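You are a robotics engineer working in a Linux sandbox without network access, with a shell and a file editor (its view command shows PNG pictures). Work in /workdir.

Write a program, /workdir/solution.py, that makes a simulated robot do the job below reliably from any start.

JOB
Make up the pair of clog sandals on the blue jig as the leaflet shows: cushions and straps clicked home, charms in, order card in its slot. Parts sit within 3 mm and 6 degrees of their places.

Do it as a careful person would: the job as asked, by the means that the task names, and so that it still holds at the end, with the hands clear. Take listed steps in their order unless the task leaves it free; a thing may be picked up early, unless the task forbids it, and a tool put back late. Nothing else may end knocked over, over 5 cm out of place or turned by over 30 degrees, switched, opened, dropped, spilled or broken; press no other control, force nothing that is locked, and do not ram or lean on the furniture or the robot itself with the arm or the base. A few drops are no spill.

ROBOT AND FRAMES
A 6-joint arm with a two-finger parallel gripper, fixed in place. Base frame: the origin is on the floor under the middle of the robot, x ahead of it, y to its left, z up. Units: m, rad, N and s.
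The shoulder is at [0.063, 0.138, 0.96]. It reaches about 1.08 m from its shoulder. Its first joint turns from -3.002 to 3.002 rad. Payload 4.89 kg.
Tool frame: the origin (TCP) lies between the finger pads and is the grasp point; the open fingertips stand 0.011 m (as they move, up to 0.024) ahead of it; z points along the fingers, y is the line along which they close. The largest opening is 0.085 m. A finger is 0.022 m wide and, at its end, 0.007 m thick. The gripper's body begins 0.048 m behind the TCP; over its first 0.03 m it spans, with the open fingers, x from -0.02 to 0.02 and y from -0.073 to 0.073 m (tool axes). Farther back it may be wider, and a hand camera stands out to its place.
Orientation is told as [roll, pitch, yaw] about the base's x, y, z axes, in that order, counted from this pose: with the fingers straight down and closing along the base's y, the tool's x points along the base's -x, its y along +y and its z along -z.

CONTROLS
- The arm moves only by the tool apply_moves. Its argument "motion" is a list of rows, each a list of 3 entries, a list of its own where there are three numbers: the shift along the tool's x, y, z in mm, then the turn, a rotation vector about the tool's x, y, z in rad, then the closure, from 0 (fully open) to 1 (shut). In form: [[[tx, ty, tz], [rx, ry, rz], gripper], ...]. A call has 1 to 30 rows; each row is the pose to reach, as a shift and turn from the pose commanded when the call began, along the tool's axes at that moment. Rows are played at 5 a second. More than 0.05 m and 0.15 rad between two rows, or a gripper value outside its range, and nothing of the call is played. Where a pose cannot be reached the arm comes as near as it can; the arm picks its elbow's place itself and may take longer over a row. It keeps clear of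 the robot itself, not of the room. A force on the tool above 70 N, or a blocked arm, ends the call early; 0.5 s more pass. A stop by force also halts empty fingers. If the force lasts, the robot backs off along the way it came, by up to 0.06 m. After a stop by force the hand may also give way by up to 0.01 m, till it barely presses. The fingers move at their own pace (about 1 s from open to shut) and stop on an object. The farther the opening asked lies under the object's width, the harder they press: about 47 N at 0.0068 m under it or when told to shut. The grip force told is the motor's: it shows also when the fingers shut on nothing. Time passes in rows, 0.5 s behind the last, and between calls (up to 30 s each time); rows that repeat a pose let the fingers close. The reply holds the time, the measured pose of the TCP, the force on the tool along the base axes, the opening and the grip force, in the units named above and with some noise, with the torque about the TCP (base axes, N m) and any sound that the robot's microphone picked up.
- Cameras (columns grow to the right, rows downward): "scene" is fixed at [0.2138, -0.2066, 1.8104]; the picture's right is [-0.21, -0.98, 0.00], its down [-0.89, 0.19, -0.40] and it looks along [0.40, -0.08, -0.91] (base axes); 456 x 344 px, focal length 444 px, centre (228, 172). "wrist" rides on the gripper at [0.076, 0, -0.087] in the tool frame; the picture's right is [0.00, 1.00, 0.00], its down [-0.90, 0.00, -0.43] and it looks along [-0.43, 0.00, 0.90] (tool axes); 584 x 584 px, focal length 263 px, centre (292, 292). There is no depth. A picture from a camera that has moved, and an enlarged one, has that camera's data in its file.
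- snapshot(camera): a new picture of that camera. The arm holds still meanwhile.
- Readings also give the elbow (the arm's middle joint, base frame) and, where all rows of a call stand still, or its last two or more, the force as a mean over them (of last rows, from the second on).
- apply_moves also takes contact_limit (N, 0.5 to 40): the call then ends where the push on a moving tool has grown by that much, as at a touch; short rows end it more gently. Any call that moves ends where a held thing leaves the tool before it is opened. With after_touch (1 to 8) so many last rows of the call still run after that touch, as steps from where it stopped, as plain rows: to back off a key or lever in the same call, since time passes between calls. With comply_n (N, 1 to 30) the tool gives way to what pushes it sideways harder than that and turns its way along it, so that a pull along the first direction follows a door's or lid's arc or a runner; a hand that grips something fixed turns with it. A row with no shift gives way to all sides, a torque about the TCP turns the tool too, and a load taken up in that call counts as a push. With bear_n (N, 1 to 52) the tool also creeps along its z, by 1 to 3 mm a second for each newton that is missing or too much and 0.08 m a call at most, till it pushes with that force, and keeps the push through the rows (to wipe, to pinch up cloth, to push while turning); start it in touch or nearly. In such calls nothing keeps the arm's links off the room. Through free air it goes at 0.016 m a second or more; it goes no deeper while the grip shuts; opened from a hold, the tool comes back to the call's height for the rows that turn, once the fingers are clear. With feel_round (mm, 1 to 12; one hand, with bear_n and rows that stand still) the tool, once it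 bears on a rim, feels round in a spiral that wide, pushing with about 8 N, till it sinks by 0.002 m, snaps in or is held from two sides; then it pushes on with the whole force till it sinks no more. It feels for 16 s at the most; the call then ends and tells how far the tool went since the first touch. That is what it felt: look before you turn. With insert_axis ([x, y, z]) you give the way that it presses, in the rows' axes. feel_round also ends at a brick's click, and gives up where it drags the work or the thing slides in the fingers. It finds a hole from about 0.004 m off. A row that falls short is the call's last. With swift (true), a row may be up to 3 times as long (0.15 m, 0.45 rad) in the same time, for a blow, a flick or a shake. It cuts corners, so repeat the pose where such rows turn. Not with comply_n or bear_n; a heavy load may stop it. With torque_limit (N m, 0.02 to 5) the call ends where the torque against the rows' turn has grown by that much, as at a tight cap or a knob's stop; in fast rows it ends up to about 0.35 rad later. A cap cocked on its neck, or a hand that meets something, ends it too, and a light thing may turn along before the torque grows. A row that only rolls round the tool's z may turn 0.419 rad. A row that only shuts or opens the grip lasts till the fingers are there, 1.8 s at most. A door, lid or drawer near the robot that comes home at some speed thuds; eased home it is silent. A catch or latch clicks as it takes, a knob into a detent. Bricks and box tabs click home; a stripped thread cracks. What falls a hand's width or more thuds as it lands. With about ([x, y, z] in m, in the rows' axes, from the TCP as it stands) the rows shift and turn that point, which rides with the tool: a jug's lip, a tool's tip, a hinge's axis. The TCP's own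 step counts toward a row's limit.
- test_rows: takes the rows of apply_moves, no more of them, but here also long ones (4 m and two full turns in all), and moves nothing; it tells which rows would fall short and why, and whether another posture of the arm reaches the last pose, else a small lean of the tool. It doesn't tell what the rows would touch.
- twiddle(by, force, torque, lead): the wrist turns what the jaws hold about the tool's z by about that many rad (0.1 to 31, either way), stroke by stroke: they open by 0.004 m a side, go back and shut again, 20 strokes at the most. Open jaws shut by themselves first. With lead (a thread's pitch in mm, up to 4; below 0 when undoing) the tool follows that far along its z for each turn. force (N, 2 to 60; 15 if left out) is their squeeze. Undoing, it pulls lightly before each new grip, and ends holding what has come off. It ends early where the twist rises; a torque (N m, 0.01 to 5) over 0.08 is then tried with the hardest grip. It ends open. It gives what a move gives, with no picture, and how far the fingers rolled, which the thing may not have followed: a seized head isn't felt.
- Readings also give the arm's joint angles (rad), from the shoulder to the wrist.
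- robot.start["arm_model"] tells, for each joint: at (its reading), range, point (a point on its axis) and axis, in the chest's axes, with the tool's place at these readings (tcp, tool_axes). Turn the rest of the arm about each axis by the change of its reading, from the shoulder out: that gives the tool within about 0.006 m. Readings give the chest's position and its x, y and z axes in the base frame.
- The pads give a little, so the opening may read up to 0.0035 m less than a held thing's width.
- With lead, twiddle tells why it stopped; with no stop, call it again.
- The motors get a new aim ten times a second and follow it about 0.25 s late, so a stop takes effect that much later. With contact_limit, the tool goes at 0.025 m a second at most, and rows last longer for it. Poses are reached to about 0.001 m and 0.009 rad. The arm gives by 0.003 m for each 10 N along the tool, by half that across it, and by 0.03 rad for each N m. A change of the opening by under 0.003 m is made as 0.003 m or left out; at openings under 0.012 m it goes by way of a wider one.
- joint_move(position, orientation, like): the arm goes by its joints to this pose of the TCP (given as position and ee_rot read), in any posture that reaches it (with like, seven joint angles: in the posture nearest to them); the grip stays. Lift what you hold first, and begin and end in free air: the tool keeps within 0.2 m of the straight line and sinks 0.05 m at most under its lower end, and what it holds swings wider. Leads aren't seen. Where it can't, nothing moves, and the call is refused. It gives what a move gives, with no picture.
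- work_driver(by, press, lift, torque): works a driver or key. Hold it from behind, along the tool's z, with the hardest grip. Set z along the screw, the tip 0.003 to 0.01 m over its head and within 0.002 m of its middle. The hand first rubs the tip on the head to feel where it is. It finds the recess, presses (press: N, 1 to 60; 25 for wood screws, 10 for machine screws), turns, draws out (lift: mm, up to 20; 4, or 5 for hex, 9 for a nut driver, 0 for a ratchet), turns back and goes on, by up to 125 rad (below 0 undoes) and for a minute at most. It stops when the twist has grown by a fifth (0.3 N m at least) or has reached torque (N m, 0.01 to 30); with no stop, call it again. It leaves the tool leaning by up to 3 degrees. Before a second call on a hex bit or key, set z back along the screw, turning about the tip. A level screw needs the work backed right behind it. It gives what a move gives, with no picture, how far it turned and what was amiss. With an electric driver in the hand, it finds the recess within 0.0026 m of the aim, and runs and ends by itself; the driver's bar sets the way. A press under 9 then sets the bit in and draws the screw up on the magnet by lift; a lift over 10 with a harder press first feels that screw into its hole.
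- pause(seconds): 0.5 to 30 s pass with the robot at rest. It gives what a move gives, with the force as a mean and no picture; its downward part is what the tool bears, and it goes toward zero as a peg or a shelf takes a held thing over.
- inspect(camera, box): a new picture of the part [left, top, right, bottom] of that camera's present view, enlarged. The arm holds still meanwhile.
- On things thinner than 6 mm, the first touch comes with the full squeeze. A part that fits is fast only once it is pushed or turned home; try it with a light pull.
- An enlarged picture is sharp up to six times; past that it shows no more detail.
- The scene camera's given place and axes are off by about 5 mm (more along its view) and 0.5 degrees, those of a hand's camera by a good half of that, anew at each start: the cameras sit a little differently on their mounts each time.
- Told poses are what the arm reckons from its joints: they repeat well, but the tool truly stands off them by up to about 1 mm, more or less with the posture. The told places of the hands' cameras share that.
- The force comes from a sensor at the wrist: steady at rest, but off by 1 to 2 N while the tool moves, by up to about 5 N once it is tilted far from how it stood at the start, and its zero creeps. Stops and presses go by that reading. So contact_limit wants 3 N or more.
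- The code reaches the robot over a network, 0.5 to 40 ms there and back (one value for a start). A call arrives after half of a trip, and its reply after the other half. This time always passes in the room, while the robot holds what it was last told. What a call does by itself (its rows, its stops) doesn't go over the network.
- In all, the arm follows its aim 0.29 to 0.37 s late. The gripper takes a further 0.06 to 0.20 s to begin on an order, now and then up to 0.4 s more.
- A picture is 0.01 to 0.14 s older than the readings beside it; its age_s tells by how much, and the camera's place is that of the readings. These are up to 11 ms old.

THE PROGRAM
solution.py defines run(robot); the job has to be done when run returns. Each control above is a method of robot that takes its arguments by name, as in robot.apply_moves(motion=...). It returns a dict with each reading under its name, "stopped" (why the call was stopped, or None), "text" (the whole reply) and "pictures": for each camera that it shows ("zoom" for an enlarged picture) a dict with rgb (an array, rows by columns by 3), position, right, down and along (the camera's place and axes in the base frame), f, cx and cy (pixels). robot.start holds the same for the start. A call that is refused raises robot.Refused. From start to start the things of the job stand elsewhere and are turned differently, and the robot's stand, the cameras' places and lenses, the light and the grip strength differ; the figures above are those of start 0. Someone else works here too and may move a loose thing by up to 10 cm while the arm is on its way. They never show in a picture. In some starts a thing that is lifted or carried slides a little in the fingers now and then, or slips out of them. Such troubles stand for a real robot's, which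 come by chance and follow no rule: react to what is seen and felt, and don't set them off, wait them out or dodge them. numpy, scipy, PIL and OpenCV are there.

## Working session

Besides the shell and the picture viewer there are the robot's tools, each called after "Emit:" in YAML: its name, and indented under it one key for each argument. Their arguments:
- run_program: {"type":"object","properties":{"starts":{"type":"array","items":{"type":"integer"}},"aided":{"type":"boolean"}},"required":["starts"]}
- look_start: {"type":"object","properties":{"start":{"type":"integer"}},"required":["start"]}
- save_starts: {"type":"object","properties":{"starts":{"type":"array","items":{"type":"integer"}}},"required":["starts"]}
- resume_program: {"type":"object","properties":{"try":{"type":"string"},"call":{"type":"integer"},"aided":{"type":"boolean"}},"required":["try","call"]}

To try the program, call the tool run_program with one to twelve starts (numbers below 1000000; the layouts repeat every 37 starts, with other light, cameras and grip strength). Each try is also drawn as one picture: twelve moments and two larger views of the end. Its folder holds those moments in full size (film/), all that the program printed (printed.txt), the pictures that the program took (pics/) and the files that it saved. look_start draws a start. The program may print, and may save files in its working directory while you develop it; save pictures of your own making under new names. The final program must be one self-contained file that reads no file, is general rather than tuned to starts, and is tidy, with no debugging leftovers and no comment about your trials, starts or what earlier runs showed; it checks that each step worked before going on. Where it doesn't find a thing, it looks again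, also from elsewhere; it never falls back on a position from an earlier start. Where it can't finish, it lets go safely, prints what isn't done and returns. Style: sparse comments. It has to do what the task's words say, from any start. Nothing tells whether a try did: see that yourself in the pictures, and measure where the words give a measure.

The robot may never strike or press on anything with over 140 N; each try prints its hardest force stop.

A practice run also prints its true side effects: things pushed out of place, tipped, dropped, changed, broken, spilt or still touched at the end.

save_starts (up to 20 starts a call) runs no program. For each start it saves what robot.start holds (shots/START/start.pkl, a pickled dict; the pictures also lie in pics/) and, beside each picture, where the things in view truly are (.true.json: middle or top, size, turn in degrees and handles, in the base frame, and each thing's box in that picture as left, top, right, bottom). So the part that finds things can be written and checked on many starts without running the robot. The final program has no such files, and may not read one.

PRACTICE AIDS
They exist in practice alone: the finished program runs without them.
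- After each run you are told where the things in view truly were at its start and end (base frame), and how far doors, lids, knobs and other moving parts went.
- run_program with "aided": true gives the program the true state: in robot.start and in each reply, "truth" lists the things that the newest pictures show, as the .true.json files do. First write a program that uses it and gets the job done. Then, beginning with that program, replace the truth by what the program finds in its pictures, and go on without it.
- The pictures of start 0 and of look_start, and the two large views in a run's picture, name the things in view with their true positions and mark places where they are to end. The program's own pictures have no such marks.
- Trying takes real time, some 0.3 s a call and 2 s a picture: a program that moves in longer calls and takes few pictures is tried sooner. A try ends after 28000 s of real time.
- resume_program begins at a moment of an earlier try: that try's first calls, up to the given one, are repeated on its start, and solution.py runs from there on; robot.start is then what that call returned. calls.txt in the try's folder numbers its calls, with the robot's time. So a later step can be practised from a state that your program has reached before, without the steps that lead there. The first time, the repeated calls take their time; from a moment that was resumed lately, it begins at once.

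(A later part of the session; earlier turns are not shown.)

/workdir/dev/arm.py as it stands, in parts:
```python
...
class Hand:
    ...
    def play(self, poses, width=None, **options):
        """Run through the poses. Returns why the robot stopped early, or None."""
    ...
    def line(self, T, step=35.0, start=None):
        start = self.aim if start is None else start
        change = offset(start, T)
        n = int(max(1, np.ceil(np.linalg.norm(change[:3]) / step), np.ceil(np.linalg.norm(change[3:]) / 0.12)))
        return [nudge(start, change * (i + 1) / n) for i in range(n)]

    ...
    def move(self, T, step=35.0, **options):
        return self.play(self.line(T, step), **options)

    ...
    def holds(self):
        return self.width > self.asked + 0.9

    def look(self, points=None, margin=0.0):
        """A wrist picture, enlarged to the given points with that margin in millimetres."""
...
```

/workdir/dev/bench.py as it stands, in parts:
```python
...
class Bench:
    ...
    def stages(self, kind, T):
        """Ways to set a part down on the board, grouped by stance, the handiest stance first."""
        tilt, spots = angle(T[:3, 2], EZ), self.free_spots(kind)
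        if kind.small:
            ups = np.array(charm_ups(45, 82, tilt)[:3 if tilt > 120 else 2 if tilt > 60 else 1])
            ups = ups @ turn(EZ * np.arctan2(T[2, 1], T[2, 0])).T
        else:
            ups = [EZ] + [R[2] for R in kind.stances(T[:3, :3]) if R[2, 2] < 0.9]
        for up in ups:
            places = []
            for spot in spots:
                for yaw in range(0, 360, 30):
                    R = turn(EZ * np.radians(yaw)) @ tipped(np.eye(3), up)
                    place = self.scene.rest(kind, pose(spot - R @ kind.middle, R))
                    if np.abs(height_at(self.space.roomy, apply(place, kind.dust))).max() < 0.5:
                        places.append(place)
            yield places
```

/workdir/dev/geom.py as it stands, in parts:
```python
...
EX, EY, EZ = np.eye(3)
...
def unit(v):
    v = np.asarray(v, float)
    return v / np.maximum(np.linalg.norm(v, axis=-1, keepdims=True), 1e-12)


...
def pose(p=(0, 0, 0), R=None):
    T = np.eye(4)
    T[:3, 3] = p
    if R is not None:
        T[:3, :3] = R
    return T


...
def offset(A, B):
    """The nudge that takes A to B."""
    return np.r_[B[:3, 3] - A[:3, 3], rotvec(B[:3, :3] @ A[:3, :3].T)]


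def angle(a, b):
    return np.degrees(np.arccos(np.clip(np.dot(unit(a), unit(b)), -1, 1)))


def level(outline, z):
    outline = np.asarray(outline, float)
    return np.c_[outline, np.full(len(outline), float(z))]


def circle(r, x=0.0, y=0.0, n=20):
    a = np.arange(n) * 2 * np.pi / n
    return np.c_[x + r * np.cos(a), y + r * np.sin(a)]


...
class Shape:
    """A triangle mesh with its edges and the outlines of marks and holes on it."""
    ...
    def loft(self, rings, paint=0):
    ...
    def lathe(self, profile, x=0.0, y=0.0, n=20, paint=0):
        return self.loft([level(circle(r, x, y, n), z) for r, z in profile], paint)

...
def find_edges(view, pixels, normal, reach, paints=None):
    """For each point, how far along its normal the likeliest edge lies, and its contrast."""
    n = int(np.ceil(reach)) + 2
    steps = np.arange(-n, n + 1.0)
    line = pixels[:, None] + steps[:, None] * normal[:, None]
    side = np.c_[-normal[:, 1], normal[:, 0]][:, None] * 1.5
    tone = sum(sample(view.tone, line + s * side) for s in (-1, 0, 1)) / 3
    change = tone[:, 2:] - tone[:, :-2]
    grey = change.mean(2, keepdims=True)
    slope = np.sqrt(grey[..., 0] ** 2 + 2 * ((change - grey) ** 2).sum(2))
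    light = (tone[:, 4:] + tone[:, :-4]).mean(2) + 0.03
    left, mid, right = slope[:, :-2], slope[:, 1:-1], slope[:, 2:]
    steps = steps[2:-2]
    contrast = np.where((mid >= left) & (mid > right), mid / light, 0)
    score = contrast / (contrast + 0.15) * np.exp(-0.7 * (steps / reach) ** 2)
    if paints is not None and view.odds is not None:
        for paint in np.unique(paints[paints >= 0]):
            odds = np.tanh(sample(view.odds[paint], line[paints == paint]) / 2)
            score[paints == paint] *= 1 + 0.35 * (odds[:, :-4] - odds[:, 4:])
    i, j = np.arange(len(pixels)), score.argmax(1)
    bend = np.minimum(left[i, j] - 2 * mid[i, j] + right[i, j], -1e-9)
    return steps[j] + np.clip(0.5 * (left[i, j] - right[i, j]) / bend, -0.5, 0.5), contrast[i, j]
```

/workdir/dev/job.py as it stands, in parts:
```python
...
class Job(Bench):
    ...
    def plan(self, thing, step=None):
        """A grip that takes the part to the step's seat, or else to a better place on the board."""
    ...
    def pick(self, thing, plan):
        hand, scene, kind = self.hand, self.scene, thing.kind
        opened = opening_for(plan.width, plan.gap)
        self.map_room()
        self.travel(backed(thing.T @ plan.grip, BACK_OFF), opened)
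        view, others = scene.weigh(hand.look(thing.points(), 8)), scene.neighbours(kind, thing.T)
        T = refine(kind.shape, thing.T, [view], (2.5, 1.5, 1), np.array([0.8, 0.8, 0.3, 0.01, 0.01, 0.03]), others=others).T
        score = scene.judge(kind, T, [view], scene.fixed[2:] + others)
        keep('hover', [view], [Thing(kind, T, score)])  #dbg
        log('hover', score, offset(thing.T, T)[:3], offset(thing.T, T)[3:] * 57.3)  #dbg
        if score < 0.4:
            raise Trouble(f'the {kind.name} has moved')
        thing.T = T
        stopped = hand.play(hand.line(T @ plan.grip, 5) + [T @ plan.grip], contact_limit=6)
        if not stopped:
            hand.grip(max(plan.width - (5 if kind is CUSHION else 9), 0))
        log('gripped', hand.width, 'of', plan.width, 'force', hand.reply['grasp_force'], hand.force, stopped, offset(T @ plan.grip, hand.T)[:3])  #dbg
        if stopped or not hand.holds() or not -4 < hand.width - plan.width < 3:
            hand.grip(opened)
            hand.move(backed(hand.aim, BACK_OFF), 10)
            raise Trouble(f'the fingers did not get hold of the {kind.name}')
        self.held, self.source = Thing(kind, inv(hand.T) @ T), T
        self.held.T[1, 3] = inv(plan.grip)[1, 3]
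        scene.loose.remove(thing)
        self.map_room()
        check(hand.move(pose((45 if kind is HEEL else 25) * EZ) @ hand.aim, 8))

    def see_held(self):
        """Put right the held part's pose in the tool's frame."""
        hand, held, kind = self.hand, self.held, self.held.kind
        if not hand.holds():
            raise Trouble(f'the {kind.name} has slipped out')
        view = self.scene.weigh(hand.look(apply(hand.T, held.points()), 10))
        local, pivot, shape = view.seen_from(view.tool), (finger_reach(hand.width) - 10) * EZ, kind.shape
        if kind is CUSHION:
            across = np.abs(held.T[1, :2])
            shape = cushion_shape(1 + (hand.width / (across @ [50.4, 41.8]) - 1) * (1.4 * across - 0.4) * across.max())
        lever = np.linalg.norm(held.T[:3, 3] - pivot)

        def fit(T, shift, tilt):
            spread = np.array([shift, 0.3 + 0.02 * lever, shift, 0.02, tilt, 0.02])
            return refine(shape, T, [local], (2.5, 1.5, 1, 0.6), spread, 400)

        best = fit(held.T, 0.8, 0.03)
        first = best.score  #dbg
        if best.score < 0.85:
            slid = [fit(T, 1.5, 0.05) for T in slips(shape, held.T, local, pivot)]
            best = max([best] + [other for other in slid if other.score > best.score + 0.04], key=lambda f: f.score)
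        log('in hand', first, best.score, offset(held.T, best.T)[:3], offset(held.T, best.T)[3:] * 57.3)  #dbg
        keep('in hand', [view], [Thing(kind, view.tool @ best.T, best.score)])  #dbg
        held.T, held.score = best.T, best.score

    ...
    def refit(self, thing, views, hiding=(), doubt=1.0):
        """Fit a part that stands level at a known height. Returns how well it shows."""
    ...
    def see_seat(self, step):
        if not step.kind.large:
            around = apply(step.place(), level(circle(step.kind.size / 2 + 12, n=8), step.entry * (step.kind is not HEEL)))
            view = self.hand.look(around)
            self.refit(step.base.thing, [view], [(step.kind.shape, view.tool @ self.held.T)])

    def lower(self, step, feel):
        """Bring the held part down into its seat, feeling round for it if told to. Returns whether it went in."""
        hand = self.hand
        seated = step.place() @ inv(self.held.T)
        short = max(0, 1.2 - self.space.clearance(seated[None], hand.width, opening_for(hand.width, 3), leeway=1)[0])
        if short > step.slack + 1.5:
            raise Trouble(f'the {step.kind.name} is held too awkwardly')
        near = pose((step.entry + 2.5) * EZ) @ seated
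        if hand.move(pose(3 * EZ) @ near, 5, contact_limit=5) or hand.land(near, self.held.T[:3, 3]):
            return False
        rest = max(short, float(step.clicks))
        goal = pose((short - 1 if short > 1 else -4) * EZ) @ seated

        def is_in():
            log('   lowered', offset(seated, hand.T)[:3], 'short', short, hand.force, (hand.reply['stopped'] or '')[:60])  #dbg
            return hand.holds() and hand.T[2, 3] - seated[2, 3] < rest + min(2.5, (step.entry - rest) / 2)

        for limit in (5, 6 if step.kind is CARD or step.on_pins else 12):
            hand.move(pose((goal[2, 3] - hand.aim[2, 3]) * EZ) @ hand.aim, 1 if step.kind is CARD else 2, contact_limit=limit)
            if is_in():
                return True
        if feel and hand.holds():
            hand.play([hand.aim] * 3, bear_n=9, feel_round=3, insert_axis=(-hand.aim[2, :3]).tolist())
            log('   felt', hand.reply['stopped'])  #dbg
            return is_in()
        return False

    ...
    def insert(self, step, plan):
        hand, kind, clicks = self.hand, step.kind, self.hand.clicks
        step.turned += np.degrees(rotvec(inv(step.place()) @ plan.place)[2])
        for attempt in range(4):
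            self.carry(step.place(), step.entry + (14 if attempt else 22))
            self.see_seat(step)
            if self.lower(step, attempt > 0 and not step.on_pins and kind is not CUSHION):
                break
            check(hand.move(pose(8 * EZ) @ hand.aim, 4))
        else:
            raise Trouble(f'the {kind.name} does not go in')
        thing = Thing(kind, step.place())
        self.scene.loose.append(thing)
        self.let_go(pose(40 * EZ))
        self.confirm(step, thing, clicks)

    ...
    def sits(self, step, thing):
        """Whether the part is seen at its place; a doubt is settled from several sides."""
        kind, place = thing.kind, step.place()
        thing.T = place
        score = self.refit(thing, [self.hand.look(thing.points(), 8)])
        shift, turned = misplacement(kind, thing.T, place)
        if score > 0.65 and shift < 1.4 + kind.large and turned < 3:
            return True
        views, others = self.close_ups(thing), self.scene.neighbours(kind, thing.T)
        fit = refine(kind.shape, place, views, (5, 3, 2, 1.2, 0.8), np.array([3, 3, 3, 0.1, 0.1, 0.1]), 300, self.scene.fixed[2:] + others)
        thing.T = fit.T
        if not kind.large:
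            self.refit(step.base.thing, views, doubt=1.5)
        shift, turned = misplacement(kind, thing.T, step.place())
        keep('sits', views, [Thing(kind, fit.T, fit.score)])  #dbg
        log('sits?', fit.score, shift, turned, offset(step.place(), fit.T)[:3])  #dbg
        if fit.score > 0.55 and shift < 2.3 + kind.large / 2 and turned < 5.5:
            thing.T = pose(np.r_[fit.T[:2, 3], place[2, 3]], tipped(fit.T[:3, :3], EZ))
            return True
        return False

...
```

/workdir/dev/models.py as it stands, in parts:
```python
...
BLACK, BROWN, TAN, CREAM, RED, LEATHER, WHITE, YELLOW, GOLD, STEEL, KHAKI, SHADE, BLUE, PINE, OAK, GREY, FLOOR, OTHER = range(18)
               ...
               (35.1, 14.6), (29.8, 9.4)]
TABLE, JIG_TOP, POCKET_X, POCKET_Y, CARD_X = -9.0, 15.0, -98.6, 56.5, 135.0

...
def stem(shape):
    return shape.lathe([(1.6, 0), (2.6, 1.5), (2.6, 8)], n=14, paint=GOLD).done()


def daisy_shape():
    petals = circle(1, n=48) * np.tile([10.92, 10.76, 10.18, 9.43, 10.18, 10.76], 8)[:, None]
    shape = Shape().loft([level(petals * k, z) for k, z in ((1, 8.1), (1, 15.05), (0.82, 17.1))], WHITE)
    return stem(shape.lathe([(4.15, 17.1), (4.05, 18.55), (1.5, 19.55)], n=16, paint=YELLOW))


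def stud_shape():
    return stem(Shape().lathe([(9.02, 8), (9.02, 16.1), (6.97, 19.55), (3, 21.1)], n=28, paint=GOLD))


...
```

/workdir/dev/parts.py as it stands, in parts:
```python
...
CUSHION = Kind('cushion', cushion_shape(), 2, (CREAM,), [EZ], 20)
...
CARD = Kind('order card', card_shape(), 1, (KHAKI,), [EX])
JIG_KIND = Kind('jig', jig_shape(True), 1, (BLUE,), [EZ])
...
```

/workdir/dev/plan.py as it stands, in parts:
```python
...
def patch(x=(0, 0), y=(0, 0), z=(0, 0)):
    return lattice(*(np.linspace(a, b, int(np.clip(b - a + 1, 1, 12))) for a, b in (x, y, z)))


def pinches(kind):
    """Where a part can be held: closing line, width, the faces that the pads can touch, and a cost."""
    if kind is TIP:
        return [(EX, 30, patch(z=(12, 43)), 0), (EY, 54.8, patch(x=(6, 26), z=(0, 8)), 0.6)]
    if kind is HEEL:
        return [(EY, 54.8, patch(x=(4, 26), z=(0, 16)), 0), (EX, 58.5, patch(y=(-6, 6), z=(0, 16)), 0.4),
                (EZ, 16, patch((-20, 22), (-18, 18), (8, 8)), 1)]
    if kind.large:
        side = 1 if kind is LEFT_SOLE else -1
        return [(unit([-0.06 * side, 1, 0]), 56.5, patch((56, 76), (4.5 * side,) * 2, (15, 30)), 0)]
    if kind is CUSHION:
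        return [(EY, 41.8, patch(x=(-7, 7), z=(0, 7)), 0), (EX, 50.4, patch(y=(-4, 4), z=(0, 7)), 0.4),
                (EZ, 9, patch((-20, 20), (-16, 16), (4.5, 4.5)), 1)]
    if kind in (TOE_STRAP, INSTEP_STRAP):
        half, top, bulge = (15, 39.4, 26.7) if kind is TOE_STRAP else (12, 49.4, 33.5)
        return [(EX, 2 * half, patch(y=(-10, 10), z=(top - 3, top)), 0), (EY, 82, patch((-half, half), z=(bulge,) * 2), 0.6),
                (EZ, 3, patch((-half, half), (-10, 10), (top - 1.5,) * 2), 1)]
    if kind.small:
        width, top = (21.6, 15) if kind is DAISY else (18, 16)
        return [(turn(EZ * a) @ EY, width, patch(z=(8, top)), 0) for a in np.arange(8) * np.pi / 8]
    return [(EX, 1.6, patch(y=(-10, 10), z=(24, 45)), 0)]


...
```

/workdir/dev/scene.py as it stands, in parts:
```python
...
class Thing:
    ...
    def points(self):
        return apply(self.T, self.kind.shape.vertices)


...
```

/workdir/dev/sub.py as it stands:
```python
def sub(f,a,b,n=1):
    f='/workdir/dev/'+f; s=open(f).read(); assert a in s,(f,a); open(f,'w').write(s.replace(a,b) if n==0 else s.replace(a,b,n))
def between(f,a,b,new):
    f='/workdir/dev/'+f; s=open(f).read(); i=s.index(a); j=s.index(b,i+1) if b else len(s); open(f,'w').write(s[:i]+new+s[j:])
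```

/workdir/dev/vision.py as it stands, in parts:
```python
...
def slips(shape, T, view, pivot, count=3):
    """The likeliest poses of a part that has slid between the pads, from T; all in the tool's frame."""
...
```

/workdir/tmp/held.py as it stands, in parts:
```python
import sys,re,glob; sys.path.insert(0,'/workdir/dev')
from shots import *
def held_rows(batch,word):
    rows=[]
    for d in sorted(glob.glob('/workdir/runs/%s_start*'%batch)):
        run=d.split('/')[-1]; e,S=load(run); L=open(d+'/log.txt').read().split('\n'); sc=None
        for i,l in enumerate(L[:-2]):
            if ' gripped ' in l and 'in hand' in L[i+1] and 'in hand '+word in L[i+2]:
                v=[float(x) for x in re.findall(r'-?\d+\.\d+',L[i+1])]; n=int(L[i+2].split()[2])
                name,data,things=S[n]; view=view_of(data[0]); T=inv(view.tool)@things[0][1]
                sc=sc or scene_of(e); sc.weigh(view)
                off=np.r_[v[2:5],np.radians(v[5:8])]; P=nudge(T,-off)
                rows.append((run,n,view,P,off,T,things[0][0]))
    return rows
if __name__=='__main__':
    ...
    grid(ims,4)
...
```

View /workdir/tmp/a.png

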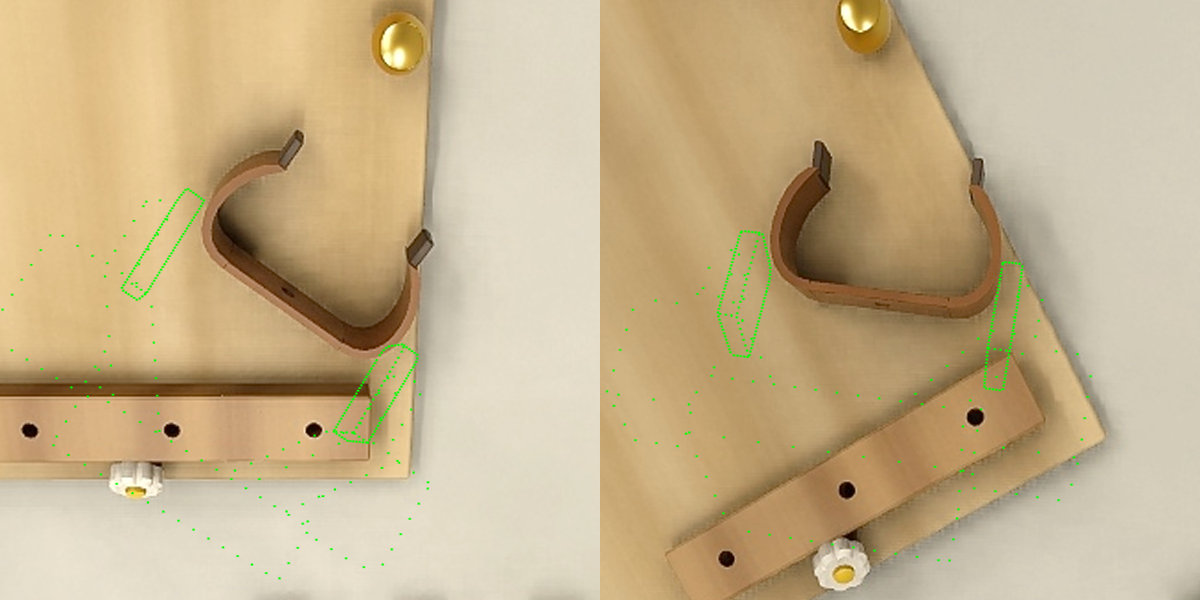

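```bash
cd /workdir/dev; cat > e1.py <<'EOF'
from sub import *
sub('geom.py',"np.unique(paints[paints >= 0]):","np.unique(paints[(paints >= 0) & (paints < len(view.odds))]):")
between('models.py','def daisy_shape','def stud_shape','''def daisy_shape():
    petals = circle(1, n=48) * np.tile([10.8, 10.58, 10.1, 9.38, 10.1, 10.58], 8)[:, None]
    shape = Shape().loft([level(petals * k, z) for k, z in ((1, 8.4), (1, 15.27), (0.869, 16.73))], WHITE)
    return stem(shape.lathe([(4.44, 16.73), (4.02, 18.62), (2.22, 19.53)], n=16, paint=YELLOW))


''')
sub('models.py',"-98.6, 56.5, 135.0","-98.5, 56.3, 135.0")
sub('plan.py',"""                (EZ, 3, patch((-half, half), (-10, 10), (top - 1.5,) * 2), 1)]""","""                (EZ, 3, patch((-half, half), (-10, 10), (top - 1.5,) * 2), 1), (EY, 59.2, patch(x=(-7, 7), z=(0, 7)), 1)]""")
sub('bench.py',"ups = [EZ] + [R[2] for R","ups = [EZ] + [EX, -EX] * int(tilt > 150) + [R[2] for R")
sub('job.py',"""        stopped = hand.play(hand.line(T @ plan.grip, 5) + [T @ plan.grip], contact_limit=6)
        if not stopped:
""","""        stopped = hand.play(hand.line(T @ plan.grip, 5) + [T @ plan.grip], contact_limit=6)
        if stopped and np.linalg.norm(offset(hand.T, T @ plan.grip)[:3]) < 2:
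            stopped = hand.move(pose(0.8 * EZ) @ hand.aim)
        if stopped:
            hand.arm.shunned.append(T @ plan.grip)
        else:
""")
sub('job.py',"(1.4 * across - 0.4)","(1.2 * across - 0.2)")
sub('job.py',"""        best = fit(held.T, 0.8, 0.03)
""","""        def gain(other):
            \"\"\"A slide along the line of sight hardly shows, so it needs more proof.\"\"\"
            along = abs((other.T - held.T)[:3, 3] @ unit(held.T[:3, 3] - local.T[:3, 3]))
            return other.score - 0.04 - 0.015 * min(along, 5)

        best = fit(held.T, 0.8, 0.03)
""")
sub('job.py',"""            slid = [fit(T, 1.5, 0.05) for T in slips(shape, held.T, local, pivot)]
            best = max([best] + [other for other in slid if other.score > best.score + 0.04], key=lambda f: f.score)
""","""            slid = [fit(T, 1.5, 0.05) for T in slips(shape, held.T, local, pivot)]
            best = max((other for other in slid if gain(other) > best.score), key=gain, default=best)
""")
sub('job.py',"""            view = self.hand.look(around)
            self.refit(step.base.thing, [view], [(step.kind.shape, view.tool @ self.held.T)])
""","""            views = [self.hand.look(around)]
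            if step.base.kind is JIG_KIND:
                views.append(self.hand.look(step.base.thing.points(), 5))
            self.refit(step.base.thing, views, [(step.kind.shape, views[0].tool @ self.held.T)])
""")
sub('job.py',"""        if feel and hand.holds():
""","""        if step.kind is CUSHION:
            return hand.holds()
        if feel and hand.holds():
""")
sub('job.py',"attempt > 0 and not step.on_pins and kind is not CUSHION","attempt > 0 and not step.on_pins")
sub('job.py',"hand.T[2, 3] - seated[2, 3] < rest + min(2.5, (step.entry - rest) / 2)","hand.T[2, 3] - seated[2, 3] < rest + min(2.5, (step.entry - 2 - rest) / 2)")
sub('job.py',"""        if fit.score > 0.55 and shift < 2.3 + kind.large / 2 and turned < 5.5:
""","""        upright = kind.small or kind is CARD or step.clicks or angle(fit.T[:3, 2], EZ) < 2
        if fit.score > 0.55 and shift < 2.3 + kind.large / 2 and turned < 5.5 and upright:
""")
EOF
python3 e1.py; rm e1.py; cd ..; python3 dev/build.py; python3 tmp/names.py
cat > tmp/t6.py <<'EOF'
import sys,time; sys.path.insert(0,'/workdir/tmp')
from held import *
import job
class H: pass
rows=held_rows('017','daisy'); out=[]
for run,n,view,P,off,T,k in rows:
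    j=Job.__new__(Job); j.hand=H(); j.hand.holds=lambda:True; j.hand.T=view.tool; j.hand.width=view.width; j.hand.look=lambda *a:view
    j.scene=H(); j.scene.weigh=lambda v:v; j.held=Thing(k,P); job.log=lambda *a:0; job.keep=lambda *a:0
    j.see_held(); o=offset(P,j.held.T); out.append((round(j.held.score,2),*np.round([o[0],o[2],o[4]*57],1)))
print(np.array(out).tolist())
EOF
OMP_NUM_THREADS=1 python3 tmp/t6.py
```

```text
2084 lines
undefined set()
unused set() set()
[[0.91, 0.1, 0.4, -0.7], [0.87, 0.0, -0.1, -1.9], [0.9, 0.1, 0.4, 0.4], [0.9, -0.0, 0.0, -1.4], [0.91, -0.1, 0.2, -0.7], [0.9, -0.3, 0.3, -0.5], [0.94, -0.1, 0.0, -0.5], [0.9, 0.1, -0.1, -0.8], [0.81, 0.3, -0.2, 2.0], [0.89, -0.3, 0.1, 0.2], [0.9, -0.3, 0.0, -0.7], [0.9, -0.0, 0.1, -0.5], [0.89, -0.2, 0.0, -0.8], [0.89, 0.1, -0.1, -1.3], [0.9, 0.5, -0.6, -0.1], [0.93, -0.0, 0.3, -0.3], [0.88, 0.2, 0.2, -0.4], [0.94, -0.1, 0.3, -0.9], [0.9, 0.0, -0.1, -0.7], [0.88, -0.1, 0.1, -0.5], [0.91, -0.4, 0.3, -0.3], [0.88, -0.1, -0.1, -0.4], [0.87, -0.5, 0.4, 0.7], [0.93, -0.1, 0.0, -0.3], [0.9, -0.0, 0.5, -0.4], [0.88, 0.2, 0.2, -0.5], [0.93, 0.1, 0.0, -1.0], [0.9, 0.8, -0.7, 0.2], [0.89, -0.2, 0.3, -0.5], [0.88, 0.1, 0.2, -0.3], [0.88, 0.0, -0.1, -0.8], [0.85, -0.3, -0.6, 0.8], [0.93, -0.1, -0.2, -1.2], [0.92, -0.1, -0.2, -0.4], [0.9, -0.4, 0.2, -0.8], [0.87, 0.0, 0.1, -0.2], [0.91, -0.5, 0.1, -0.3], [0.94, -0.4, 0.4, -0.7], [0.93, -0.1, 0.4, -0.3], [0.93, 0.1, 0.2, -0.4], [0.89, -0.3, 0.2, 0.6], [0.93, 0.0, -0.2, -1.8]]
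```

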